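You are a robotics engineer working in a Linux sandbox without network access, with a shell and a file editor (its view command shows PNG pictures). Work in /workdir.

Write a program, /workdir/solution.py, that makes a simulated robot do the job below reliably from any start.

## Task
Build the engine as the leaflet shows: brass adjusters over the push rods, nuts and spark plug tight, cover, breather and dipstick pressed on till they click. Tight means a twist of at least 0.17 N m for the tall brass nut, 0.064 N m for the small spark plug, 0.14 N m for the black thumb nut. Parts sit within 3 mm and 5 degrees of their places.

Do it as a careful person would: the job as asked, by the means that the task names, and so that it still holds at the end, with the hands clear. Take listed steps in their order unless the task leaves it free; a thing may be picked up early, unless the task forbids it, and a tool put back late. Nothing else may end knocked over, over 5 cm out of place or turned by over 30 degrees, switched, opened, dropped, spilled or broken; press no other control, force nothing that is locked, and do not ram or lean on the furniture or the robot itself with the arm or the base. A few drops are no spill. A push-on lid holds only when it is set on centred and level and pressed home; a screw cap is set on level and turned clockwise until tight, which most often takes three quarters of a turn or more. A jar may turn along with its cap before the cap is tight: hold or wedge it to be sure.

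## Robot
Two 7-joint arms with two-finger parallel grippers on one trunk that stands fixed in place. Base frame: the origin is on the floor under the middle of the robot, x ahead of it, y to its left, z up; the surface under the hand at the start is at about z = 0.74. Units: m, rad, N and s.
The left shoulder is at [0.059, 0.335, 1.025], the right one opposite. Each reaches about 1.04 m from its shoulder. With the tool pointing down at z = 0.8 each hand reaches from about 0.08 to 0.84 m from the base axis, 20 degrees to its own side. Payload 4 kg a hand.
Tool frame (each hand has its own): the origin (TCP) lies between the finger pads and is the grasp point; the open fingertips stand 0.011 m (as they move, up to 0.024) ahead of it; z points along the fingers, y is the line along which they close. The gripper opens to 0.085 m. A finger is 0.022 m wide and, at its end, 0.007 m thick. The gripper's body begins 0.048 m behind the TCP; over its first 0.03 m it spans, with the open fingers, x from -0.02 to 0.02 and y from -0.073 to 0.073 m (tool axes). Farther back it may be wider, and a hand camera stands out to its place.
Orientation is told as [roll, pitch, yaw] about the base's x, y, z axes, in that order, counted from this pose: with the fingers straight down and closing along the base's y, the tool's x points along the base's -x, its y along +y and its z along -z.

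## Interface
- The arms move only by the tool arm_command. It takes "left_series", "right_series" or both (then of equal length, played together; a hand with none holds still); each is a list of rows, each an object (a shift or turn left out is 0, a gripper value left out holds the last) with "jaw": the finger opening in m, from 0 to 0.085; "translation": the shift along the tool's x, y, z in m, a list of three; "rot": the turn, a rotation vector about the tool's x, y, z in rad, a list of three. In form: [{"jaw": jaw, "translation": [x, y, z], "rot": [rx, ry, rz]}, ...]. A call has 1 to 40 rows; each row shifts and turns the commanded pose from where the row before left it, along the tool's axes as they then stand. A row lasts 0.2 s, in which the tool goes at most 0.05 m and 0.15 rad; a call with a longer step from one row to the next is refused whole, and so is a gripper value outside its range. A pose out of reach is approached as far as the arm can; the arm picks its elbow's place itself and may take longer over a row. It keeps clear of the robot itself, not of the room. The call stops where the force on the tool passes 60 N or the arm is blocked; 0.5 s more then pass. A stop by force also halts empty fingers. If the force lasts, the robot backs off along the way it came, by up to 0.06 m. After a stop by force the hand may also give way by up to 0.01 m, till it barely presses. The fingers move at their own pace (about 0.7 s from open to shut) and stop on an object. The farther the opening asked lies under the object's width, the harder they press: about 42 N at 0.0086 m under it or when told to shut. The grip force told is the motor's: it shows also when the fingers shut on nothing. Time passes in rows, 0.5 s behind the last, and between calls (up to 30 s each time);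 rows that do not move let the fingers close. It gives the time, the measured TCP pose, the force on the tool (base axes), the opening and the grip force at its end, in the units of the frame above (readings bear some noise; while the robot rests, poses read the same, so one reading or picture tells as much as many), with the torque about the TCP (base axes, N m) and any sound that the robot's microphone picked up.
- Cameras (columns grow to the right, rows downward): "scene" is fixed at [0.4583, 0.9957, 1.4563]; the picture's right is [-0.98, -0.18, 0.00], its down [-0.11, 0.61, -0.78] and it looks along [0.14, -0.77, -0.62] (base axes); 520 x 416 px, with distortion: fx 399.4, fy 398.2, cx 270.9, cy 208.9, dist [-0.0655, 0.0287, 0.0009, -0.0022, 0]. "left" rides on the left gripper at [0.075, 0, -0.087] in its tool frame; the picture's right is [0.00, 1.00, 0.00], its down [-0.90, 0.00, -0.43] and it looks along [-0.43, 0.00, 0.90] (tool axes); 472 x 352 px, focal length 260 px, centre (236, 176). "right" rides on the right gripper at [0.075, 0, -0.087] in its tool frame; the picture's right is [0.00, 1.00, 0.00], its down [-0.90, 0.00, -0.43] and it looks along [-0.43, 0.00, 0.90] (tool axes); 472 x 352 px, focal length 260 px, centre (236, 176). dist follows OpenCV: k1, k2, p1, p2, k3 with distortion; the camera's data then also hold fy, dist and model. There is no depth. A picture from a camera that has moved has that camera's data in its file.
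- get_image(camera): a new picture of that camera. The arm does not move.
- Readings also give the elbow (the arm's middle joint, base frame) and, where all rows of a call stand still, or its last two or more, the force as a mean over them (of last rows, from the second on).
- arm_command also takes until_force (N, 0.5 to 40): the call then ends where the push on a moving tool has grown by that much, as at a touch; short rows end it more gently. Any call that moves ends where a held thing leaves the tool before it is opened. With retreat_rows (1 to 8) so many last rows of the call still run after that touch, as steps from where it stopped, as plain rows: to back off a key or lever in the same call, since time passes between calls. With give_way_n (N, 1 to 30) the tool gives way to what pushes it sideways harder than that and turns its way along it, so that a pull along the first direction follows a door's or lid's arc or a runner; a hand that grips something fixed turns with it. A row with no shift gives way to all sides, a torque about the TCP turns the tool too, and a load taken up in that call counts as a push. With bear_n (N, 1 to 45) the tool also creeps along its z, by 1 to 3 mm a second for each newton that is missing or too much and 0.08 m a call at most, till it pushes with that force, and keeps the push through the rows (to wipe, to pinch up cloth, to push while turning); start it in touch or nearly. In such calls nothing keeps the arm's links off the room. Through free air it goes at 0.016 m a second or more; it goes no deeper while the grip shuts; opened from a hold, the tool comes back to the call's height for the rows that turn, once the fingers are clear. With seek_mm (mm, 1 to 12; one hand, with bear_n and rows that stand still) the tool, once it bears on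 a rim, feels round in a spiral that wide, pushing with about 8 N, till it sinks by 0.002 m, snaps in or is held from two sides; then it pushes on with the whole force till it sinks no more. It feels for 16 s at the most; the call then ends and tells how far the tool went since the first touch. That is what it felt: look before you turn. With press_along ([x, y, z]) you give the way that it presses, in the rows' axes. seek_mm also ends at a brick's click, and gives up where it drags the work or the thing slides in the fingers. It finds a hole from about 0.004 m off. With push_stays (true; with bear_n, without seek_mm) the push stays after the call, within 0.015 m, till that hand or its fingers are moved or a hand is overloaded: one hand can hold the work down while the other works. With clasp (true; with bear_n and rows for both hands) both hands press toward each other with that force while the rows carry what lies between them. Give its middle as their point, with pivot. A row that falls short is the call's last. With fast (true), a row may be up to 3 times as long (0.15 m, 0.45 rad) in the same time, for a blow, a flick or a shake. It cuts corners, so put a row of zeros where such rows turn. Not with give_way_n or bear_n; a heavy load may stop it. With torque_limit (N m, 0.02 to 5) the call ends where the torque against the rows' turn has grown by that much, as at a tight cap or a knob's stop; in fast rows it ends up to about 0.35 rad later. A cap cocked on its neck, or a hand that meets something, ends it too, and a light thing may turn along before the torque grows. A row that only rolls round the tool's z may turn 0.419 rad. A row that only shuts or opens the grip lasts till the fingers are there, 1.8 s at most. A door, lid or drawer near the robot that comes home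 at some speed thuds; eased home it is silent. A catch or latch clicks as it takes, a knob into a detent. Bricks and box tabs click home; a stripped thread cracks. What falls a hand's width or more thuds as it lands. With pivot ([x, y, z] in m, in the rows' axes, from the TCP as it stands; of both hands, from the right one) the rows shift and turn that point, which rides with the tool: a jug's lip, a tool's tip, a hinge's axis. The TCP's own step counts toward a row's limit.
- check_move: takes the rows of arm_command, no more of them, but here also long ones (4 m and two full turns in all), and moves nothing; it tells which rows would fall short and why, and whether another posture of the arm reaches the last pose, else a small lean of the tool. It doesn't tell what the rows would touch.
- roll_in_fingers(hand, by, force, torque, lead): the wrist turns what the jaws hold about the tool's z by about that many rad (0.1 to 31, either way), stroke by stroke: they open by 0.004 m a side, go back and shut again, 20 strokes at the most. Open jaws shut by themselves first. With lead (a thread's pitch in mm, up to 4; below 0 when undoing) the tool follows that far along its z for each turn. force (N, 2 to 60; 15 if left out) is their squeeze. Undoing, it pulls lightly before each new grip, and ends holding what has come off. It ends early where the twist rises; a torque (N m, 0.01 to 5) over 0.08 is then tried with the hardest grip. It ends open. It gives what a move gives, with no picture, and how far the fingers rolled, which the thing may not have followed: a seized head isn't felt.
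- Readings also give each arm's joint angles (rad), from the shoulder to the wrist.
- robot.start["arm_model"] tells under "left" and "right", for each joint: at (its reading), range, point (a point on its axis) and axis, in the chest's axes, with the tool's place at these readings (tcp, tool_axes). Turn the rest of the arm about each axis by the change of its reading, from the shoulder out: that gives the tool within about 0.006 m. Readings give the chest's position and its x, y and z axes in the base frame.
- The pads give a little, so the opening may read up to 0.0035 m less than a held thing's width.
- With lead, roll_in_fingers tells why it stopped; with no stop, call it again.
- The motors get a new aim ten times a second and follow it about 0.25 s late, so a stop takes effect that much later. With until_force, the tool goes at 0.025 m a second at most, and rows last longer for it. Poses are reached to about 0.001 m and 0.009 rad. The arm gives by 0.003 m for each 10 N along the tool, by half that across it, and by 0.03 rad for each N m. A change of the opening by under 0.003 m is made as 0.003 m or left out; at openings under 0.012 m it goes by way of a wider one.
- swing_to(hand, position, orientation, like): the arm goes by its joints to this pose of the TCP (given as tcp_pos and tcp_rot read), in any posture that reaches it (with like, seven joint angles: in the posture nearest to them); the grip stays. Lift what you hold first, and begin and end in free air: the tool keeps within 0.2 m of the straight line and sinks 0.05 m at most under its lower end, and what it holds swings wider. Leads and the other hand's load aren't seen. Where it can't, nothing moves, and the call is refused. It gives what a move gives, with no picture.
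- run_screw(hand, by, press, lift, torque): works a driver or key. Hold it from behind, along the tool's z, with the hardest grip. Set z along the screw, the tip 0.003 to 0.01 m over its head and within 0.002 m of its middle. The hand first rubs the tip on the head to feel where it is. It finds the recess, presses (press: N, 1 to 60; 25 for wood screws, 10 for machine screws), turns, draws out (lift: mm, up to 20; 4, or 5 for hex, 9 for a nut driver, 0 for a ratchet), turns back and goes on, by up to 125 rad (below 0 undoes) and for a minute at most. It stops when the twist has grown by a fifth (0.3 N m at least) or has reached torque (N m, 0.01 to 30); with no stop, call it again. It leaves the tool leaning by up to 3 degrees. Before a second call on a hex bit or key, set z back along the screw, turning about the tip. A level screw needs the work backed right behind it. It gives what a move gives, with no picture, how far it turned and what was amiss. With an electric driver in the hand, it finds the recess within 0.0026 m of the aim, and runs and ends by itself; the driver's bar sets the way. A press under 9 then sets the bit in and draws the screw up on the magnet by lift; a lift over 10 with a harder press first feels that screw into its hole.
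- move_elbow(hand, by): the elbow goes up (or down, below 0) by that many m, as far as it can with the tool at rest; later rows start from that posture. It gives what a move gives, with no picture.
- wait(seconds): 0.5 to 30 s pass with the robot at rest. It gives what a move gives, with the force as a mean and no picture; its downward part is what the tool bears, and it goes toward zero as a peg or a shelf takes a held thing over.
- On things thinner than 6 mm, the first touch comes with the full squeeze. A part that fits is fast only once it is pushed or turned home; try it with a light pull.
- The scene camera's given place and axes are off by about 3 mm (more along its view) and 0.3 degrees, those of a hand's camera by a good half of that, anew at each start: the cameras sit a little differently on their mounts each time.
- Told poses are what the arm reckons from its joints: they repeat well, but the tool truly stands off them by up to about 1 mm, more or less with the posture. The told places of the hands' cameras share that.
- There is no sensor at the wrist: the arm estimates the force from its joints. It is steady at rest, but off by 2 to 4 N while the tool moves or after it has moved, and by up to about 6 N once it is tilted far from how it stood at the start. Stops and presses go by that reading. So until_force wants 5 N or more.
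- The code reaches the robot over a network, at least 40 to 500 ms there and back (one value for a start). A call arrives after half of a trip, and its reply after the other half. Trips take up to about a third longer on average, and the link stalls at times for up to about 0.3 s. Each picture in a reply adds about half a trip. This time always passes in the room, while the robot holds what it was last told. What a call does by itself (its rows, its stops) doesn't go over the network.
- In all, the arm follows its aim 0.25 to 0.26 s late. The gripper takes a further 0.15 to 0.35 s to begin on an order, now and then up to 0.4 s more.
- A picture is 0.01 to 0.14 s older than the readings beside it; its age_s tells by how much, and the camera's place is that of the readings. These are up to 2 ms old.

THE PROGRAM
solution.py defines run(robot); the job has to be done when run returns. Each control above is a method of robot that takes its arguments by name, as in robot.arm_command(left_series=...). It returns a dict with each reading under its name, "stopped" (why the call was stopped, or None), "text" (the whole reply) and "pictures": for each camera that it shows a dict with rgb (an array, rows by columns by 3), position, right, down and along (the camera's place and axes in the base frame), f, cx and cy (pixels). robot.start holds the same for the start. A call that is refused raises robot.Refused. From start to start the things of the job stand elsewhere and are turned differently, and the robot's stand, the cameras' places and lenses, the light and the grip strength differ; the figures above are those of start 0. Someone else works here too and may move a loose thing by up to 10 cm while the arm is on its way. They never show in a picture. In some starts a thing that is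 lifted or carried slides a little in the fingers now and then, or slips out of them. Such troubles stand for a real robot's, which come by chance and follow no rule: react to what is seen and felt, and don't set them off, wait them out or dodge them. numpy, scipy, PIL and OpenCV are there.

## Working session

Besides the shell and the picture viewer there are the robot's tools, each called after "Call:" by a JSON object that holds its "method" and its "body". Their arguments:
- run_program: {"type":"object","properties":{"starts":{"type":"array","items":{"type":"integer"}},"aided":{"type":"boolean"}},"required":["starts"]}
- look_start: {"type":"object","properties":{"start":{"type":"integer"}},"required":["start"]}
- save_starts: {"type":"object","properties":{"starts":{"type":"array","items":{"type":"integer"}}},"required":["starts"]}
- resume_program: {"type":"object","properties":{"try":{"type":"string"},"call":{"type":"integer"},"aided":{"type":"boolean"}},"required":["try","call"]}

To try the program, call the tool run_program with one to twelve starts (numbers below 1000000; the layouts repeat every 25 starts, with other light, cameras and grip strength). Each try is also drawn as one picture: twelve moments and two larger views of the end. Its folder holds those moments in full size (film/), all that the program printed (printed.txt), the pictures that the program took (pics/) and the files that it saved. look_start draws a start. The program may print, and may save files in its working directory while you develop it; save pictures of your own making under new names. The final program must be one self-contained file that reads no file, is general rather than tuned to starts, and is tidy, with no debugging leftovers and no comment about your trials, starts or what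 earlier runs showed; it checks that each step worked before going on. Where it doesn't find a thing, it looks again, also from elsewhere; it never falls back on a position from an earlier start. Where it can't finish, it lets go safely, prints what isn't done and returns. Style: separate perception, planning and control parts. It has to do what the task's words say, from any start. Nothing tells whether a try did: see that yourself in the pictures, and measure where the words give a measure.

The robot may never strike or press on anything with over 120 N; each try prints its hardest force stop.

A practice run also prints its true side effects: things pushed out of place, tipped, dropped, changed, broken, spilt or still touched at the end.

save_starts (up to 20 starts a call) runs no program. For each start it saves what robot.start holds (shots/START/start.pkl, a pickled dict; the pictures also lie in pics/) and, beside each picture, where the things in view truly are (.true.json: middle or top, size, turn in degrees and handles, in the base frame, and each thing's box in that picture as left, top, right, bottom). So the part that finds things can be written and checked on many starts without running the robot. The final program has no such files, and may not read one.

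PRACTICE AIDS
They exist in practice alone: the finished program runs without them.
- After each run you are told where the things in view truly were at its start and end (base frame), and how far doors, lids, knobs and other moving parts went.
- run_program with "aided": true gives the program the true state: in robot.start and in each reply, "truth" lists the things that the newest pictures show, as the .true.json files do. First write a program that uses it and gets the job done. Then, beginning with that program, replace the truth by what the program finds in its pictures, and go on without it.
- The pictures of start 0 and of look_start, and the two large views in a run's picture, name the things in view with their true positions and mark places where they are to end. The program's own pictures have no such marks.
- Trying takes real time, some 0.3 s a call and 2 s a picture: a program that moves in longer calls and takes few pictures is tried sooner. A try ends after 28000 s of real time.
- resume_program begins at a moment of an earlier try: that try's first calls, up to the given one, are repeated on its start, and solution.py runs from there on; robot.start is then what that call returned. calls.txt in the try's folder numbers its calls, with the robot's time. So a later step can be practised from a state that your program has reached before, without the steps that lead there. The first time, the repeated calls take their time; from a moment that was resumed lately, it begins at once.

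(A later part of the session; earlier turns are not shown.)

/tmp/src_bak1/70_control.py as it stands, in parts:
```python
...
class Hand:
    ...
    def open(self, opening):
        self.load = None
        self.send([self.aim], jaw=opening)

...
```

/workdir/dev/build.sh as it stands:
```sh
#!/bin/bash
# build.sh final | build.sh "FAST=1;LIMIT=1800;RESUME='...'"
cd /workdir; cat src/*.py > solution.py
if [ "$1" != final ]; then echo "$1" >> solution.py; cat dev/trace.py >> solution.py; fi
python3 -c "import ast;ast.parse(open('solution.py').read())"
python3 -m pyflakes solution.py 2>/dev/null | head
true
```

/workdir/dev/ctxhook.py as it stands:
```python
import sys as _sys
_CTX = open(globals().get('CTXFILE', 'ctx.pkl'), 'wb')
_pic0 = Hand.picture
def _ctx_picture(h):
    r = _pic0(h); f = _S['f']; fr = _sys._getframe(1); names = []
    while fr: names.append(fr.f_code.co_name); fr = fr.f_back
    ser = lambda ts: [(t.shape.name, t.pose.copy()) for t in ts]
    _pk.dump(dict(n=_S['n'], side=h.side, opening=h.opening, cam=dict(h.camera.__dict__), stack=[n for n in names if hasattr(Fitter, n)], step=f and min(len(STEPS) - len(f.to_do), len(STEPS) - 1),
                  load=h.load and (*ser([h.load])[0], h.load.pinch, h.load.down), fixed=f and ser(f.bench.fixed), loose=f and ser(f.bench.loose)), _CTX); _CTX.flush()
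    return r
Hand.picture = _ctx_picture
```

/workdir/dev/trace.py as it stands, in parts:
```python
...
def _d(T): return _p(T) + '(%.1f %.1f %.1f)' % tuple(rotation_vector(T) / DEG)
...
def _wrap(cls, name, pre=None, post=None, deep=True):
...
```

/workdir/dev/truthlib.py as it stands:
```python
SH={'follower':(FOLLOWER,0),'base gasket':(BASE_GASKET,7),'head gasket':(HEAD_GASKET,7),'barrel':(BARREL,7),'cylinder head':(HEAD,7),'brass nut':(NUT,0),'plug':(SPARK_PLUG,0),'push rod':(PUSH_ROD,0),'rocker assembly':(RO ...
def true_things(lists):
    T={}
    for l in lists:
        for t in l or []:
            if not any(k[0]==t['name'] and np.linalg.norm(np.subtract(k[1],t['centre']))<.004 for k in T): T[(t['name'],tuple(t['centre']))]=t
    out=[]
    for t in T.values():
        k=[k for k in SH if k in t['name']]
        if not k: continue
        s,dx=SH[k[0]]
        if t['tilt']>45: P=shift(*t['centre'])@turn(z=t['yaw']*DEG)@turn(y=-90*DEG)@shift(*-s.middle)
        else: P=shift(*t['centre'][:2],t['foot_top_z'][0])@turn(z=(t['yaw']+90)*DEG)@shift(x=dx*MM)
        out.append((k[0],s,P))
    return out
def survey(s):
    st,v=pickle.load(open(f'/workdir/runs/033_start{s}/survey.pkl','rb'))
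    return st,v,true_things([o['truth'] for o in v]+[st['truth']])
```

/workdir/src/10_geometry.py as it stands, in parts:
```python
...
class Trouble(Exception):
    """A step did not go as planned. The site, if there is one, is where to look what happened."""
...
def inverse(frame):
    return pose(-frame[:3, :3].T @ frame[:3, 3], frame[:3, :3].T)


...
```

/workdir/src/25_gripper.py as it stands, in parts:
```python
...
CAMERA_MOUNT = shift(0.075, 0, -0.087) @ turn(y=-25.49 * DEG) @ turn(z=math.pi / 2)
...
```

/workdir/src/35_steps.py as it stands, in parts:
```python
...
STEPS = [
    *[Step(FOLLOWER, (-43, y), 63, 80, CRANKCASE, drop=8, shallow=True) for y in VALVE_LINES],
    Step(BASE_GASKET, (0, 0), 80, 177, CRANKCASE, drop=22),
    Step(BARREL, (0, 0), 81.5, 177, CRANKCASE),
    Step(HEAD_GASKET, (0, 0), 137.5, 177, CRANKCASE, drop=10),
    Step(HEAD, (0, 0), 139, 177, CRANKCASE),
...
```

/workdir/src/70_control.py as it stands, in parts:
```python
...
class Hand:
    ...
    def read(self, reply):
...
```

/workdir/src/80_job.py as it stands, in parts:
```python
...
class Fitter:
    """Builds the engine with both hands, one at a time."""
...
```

Call:
{"method": "run_program", "body": {"starts": [0,111,135,126]}}

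```text
start 0: the program crashed; ended at 877 s after 442 calls; force stops 0; side effects: none; picture: runs/045_start0/film.png
truly, at the start (base frame, m): cam follower middle [0.645, -0.145, 0.754], turned 8.0 degrees; push rod middle [0.7, -0.241, 0.791], turned -90.0 degrees; push rod middle [0.7, -0.283, 0.791], turned -90.0 degrees; yellow base gasket middle [0.696, 0.338, 0.753], turned -87.0 degrees; cylinder barrel middle [0.387, 0.252, 0.768], turned 81.0 degrees; copper head gasket middle [0.702, 0.474, 0.753], turned -94.0 degrees; finned cylinder head middle [0.385, 0.512, 0.774], turned 133.0 degrees; rocker assembly middle [0.574, -0.331, 0.756], turned -54.0 degrees; tall brass nut middle [0.588, -0.218, 0.751], turned 94.0 degrees; tall brass nut middle [0.744, -0.042, 0.751], turned -145.0 degrees; tall brass nut middle [0.636, -0.405, 0.751], turned -138.0 degrees; tall brass nut middle [0.738, 0.092, 0.751], turned -175.0 degrees; small spark plug middle [0.7, -0.199, 0.78], turned -90.0 degrees; black thumb nut middle [0.715, 0.002, 0.747], turned -7.0 degrees; red rocker cover middle [0.836, -0.054, 0.762], turned 60.0 degrees; blue breather middle [0.414, -0.179, 0.754], turned -19.0 degrees
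truly, at the end (base frame, m): cam follower middle [0.527, 0.111, 0.817], turned 24.0 degrees; push rod middle [0.7, -0.241, 0.791], turned -90.0 degrees; push rod middle [0.7, -0.283, 0.791], turned -90.0 degrees; yellow base gasket middle [0.696, 0.338, 0.753], turned -87.0 degrees; cylinder barrel middle [0.387, 0.252, 0.768], turned 81.0 degrees; copper head gasket middle [0.702, 0.474, 0.753], turned -94.0 degrees; finned cylinder head middle [0.385, 0.512, 0.774], turned 133.0 degrees; rocker assembly middle [0.574, -0.331, 0.756], turned -54.0 degrees; tall brass nut middle [0.588, -0.218, 0.751], turned 94.0 degrees; tall brass nut middle [0.744, -0.042, 0.751], turned -145.0 degrees; tall brass nut middle [0.738, 0.092, 0.751], turned -175.0 degrees; small spark plug middle [0.401, 0.0, 0.748], turned -120.0 degrees; black thumb nut middle [0.715, 0.002, 0.747], turned -7.0 degrees; red rocker cover middle [0.836, -0.054, 0.762], turned 60.0 degrees; blue breather middle [0.414, -0.179, 0.754], turned -19.0 degrees
cam follower: the cam follower is not where it was
cam follower: no cam follower is in sight and within reach
cam follower: the cam follower does not come up
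cam follower: no cam follower is in sight and within reach
cam follower: there is no room to grip the cam follower
cam follower: the cam follower is not where it was
cam follower: the left arm fell short: out of reach
cam follower: the left arm fell short: stopped in row 4 (left hand): the arm was blocked (forearm on something outside); the commanded pose is now the measured one
cam follower: the cam follower does not come up
Traceback (most recent call last):
  File "solution.py", line 2303, in run
    fitter.build()
    ~~~~~~~~~~~~^^
  File "solution.py", line 1963, in build
    self.fit(self.to_do[0])
    ~~~~~~~~^^^^^^^^^^^^^^^
  File "solution.py", line 1975, in fit
    site = self.carry(step)
  File "solution.py", line 2136, in carry
    self.pick_up(leg, close_ups)
    ~~~~~~~~~~~~^^^^^^^^^^^^^^^^
  File "solution.py", line 2165, in pick_up
    self.bench.refine(thing, [picture, *close_ups])
    ~~~~~~~~~~~~~~~~~^^^^^^^^^^^^^^^^^^^^^^^^^^^^^^
  File "solution.py", line 1249, in refine
    racked = list(filter(self.is_racked, self.loose))
  File "solution.py", line 1119, in is_racked
    return any(gap(socket, thing.pose)[0] < MM for socket in self.sockets(thing.shape))
  File "solution.py", line 1119, in <genexpr>
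    return any(gap(socket, thing.pose)[0] < MM for socket in self.sockets(thing.shape))
               ~~~^^^^^^^^^^^^^^^^^^^^
  File "solution.py", line 80, in gap
    return np.linalg.norm(step[:3, 3]), np.linalg.norm(rotation_vector(step))
                                                       ~~~~~~~~~~~~~~~^^^^^^
  File "solution.py", line 65, in rotation_vector
    return Rotation.from_matrix(frame[:3, :3]).as_rotvec()
           ~~~~~~~~~~~~~~~~~~~~^^^^^^^^^^^^^^^
  File "scipy/spatial/transform/_rotation.pyx", line 1143, in scipy.spatial.transform._rotation.Rotation.from_matrix
ValueError: Non-positive determinant (left-handed or null coordinate frame) in rotation matrix 0: [[ 1.49733385e+01 -9.87419191e+03  0.00000000e+00]
 [-9.87419191e+03  6.51155157e+06  0.00000000e+00]
 [ 0.00000000e+00  0.00000000e+00  1.00000000e+00]].

start 111: the program ran to its end; ended at 2485 s after 760 calls; force stops 0; side effects: none; picture: runs/045_start111/film.png
truly, at the start (base frame, m): cam follower middle [0.751, 0.214, 0.754], turned -99.0 degrees; push rod middle [0.7, -0.141, 0.791], turned -90.0 degrees; cam follower middle [0.511, -0.174, 0.754], turned 78.0 degrees; push rod middle [0.7, -0.183, 0.791], turned -90.0 degrees; yellow base gasket middle [0.7, 0.432, 0.753], turned -88.0 degrees; cylinder barrel middle [0.385, 0.371, 0.768], turned 118.0 degrees; copper head gasket middle [0.7, 0.568, 0.753], turned -93.0 degrees; finned cylinder head middle [0.483, 0.608, 0.774], turned 63.0 degrees; rocker assembly middle [0.606, -0.031, 0.756], turned 96.0 degrees; tall brass nut middle [0.707, 0.194, 0.751], turned 95.0 degrees; tall brass nut middle [0.644, -0.306, 0.751], turned -162.0 degrees; tall brass nut middle [0.712, 0.137, 0.751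], turned 52.0 degrees; tall brass nut middle [0.483, 0.134, 0.752], turned 168.0 degrees; small spark plug middle [0.7, -0.099, 0.78], turned -90.0 degrees; black thumb nut middle [0.479, -0.273, 0.747], turned 22.0 degrees; red rocker cover middle [0.88, -0.069, 0.762], turned -39.0 degrees
truly, at the end (base frame, m): yellow base gasket middle [0.563, 0.2, 0.821], turned -91.0 degrees; cylinder barrel middle [0.563, 0.2, 0.849], turned -90.0 degrees; copper head gasket middle [0.563, 0.201, 0.878], turned -90.0 degrees; finned cylinder head middle [0.563, 0.201, 0.913], turned -90.0 degrees; tall brass nut middle [0.6, 0.24, 0.92], turned 100.0 degrees; tall brass nut middle [0.54, 0.24, 0.92], turned -35.0 degrees; small spark plug middle [0.6, 0.201, 0.927], turned -90.0 degrees; red rocker cover middle [0.548, 0.201, 0.935], turned 90.0 degrees; blue breather middle [0.6, 0.092, 0.824], turned 8.0 degrees; yellow dipstick middle [0.538, 0.092, 0.823], turned 19.0 degrees
rocker cover: the rocker cover finds no way in
rocker cover: the rocker cover is not where it was
dipstick: the dipstick slipped out

start 135: the program ran to its end; ended at 2633 s after 750 calls; force stops 0; side effects: none; picture: runs/045_start135/film.png
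truly, at the start (base frame, m): cam follower middle [0.478, -0.109, 0.754], turned 138.0 degrees; push rod middle [0.7, -0.191, 0.791], turned -90.0 degrees; cam follower middle [0.688, 0.016, 0.754], turned 139.0 degrees; push rod middle [0.7, -0.233, 0.791], turned -90.0 degrees; yellow base gasket middle [0.7, 0.382, 0.753], turned -88.0 degrees; cylinder barrel middle [0.464, 0.415, 0.768], turned 61.0 degrees; copper head gasket middle [0.7, 0.518, 0.753], turned -93.0 degrees; finned cylinder head middle [0.543, 0.584, 0.774], turned -172.0 degrees; rocker assembly middle [0.779, -0.241, 0.756], turned 5.0 degrees; tall brass nut middle [0.522, 0.295, 0.751], turned 23.0 degrees; tall brass nut middle [0.658, 0.178, 0.751], turned -18.0 degrees; tall brass nut middle [0.429, 0.136, 0.751], turned 20.0 degrees; tall brass nut middle [0.571, -0.132, 0.751], turned 82.0 degrees; small spark plug middle [0.7, -0.149, 0.78], turned -90.0 degrees; black thumb nut middle [0.624, -0.109, 0.747], turned -118.0 degrees; red rocker cover middle [0.556, -0.338, 0.762], turned -130.0 degrees
truly, at the end (base frame, m): yellow base gasket middle [0.563, 0.15, 0.821], turned -90.0 degrees; cylinder barrel middle [0.563, 0.15, 0.849], turned -90.0 degrees; finned cylinder head middle [0.564, 0.15, 0.913], turned -90.0 degrees; tall brass nut middle [0.54, 0.19, 0.92], turned 85.0 degrees; tall brass nut middle [0.6, 0.11, 0.92], turned -71.0 degrees; tall brass nut middle [0.6, 0.19, 0.92], turned -66.0 degrees; small spark plug middle [0.601, 0.15, 0.927], turned -75.0 degrees; red rocker cover middle [0.548, 0.15, 0.935], turned -90.0 degrees; blue breather middle [0.6, 0.042, 0.824], turned 53.0 degrees; yellow dipstick middle [0.538, 0.042, 0.823], turned -45.0 degrees
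barrel: the fingers met something at the barrel
head gasket: the head gasket slipped out

start 126: the program ran to its end; ended at 2576 s after 1349 calls; force stops 0; side effects: none; picture: runs/045_start126/film.png
truly, at the start (base frame, m): cam follower middle [0.648, -0.217, 0.754], turned 9.0 degrees; push rod middle [0.7, -0.241, 0.791], turned -90.0 degrees; cam follower middle [0.74, 0.196, 0.754], turned -102.0 degrees; push rod middle [0.7, -0.283, 0.791], turned -90.0 degrees; yellow base gasket middle [0.7, 0.332, 0.753], turned -88.0 degrees; cylinder barrel middle [0.487, 0.361, 0.768], turned -121.0 degrees; copper head gasket middle [0.704, 0.472, 0.753], turned -91.0 degrees; finned cylinder head middle [0.462, 0.539, 0.774], turned -134.0 degrees; rocker assembly middle [0.483, -0.374, 0.756], turned -62.0 degrees; tall brass nut middle [0.416, -0.081, 0.751], turned -108.0 degrees; tall brass nut middle [0.387, 0.012, 0.751], turned -93.0 degrees; tall brass nut middle [0.484, -0.306, 0.751], turned 19.0 degrees; tall brass nut middle [0.683, 0.067, 0.751], turned -27.0 degrees; small spark plug middle [0.7, -0.199, 0.78], turned -90.0 degrees; black thumb nut middle [0.558, -0.292, 0.747], turned -102.0 degrees; red rocker cover middle [0.814, -0.315, 0.762], turned -142.0 degrees
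truly, at the end (base frame, m): cam follower middle [0.4, 0.121, 0.754], turned -157.0 degrees; push rod middle [0.7, -0.241, 0.791], turned -90.0 degrees; push rod middle [0.7, -0.283, 0.791], turned -90.0 degrees; yellow base gasket middle [0.7, 0.332, 0.753], turned -88.0 degrees; cylinder barrel middle [0.487, 0.361, 0.768], turned -121.0 degrees; copper head gasket middle [0.704, 0.472, 0.753], turned -91.0 degrees; finned cylinder head middle [0.462, 0.539, 0.774], turned -134.0 degrees; tall brass nut middle [0.416, -0.081, 0.751], turned -108.0 degrees; tall brass nut middle [0.387, 0.012, 0.751], turned -93.0 degrees; tall brass nut middle [0.683, 0.067, 0.751], turned -27.0 degrees; small spark plug middle [0.7, -0.199, 0.78], turned -90.0 degrees; red rocker cover middle [0.814, -0.315, 0.762], turned -142.0 degrees; blue breather middle [0.482, -0.185, 0.754], turned -2.0 degrees
cam follower: the cam follower finds no way in
cam follower: the cam follower finds no way in
cam follower: the cam follower finds no way in
cam follower: the cam follower finds no way in
cam follower: the cam follower finds no way in
cam follower: the cam follower finds no way in
cam follower: the cam follower finds no way in
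cam follower: the cam follower finds no way in
cam follower: the cam follower finds no way in
cam follower: the cam follower finds no way in
cam follower: the cam follower finds no way in
cam follower: the cam follower finds no way in
cam follower: the cam follower finds no way in
cam follower: the cam follower finds no way in
Stopped: the cam follower could not be fitted. Not done: cam follower, cam follower, base gasket, barrel, head gasket, cylinder head, brass nut, brass nut, brass nut, brass nut, spark plug, push rod, push rod, rocker, thumb nut, rocker cover, dipstick, breather.
```

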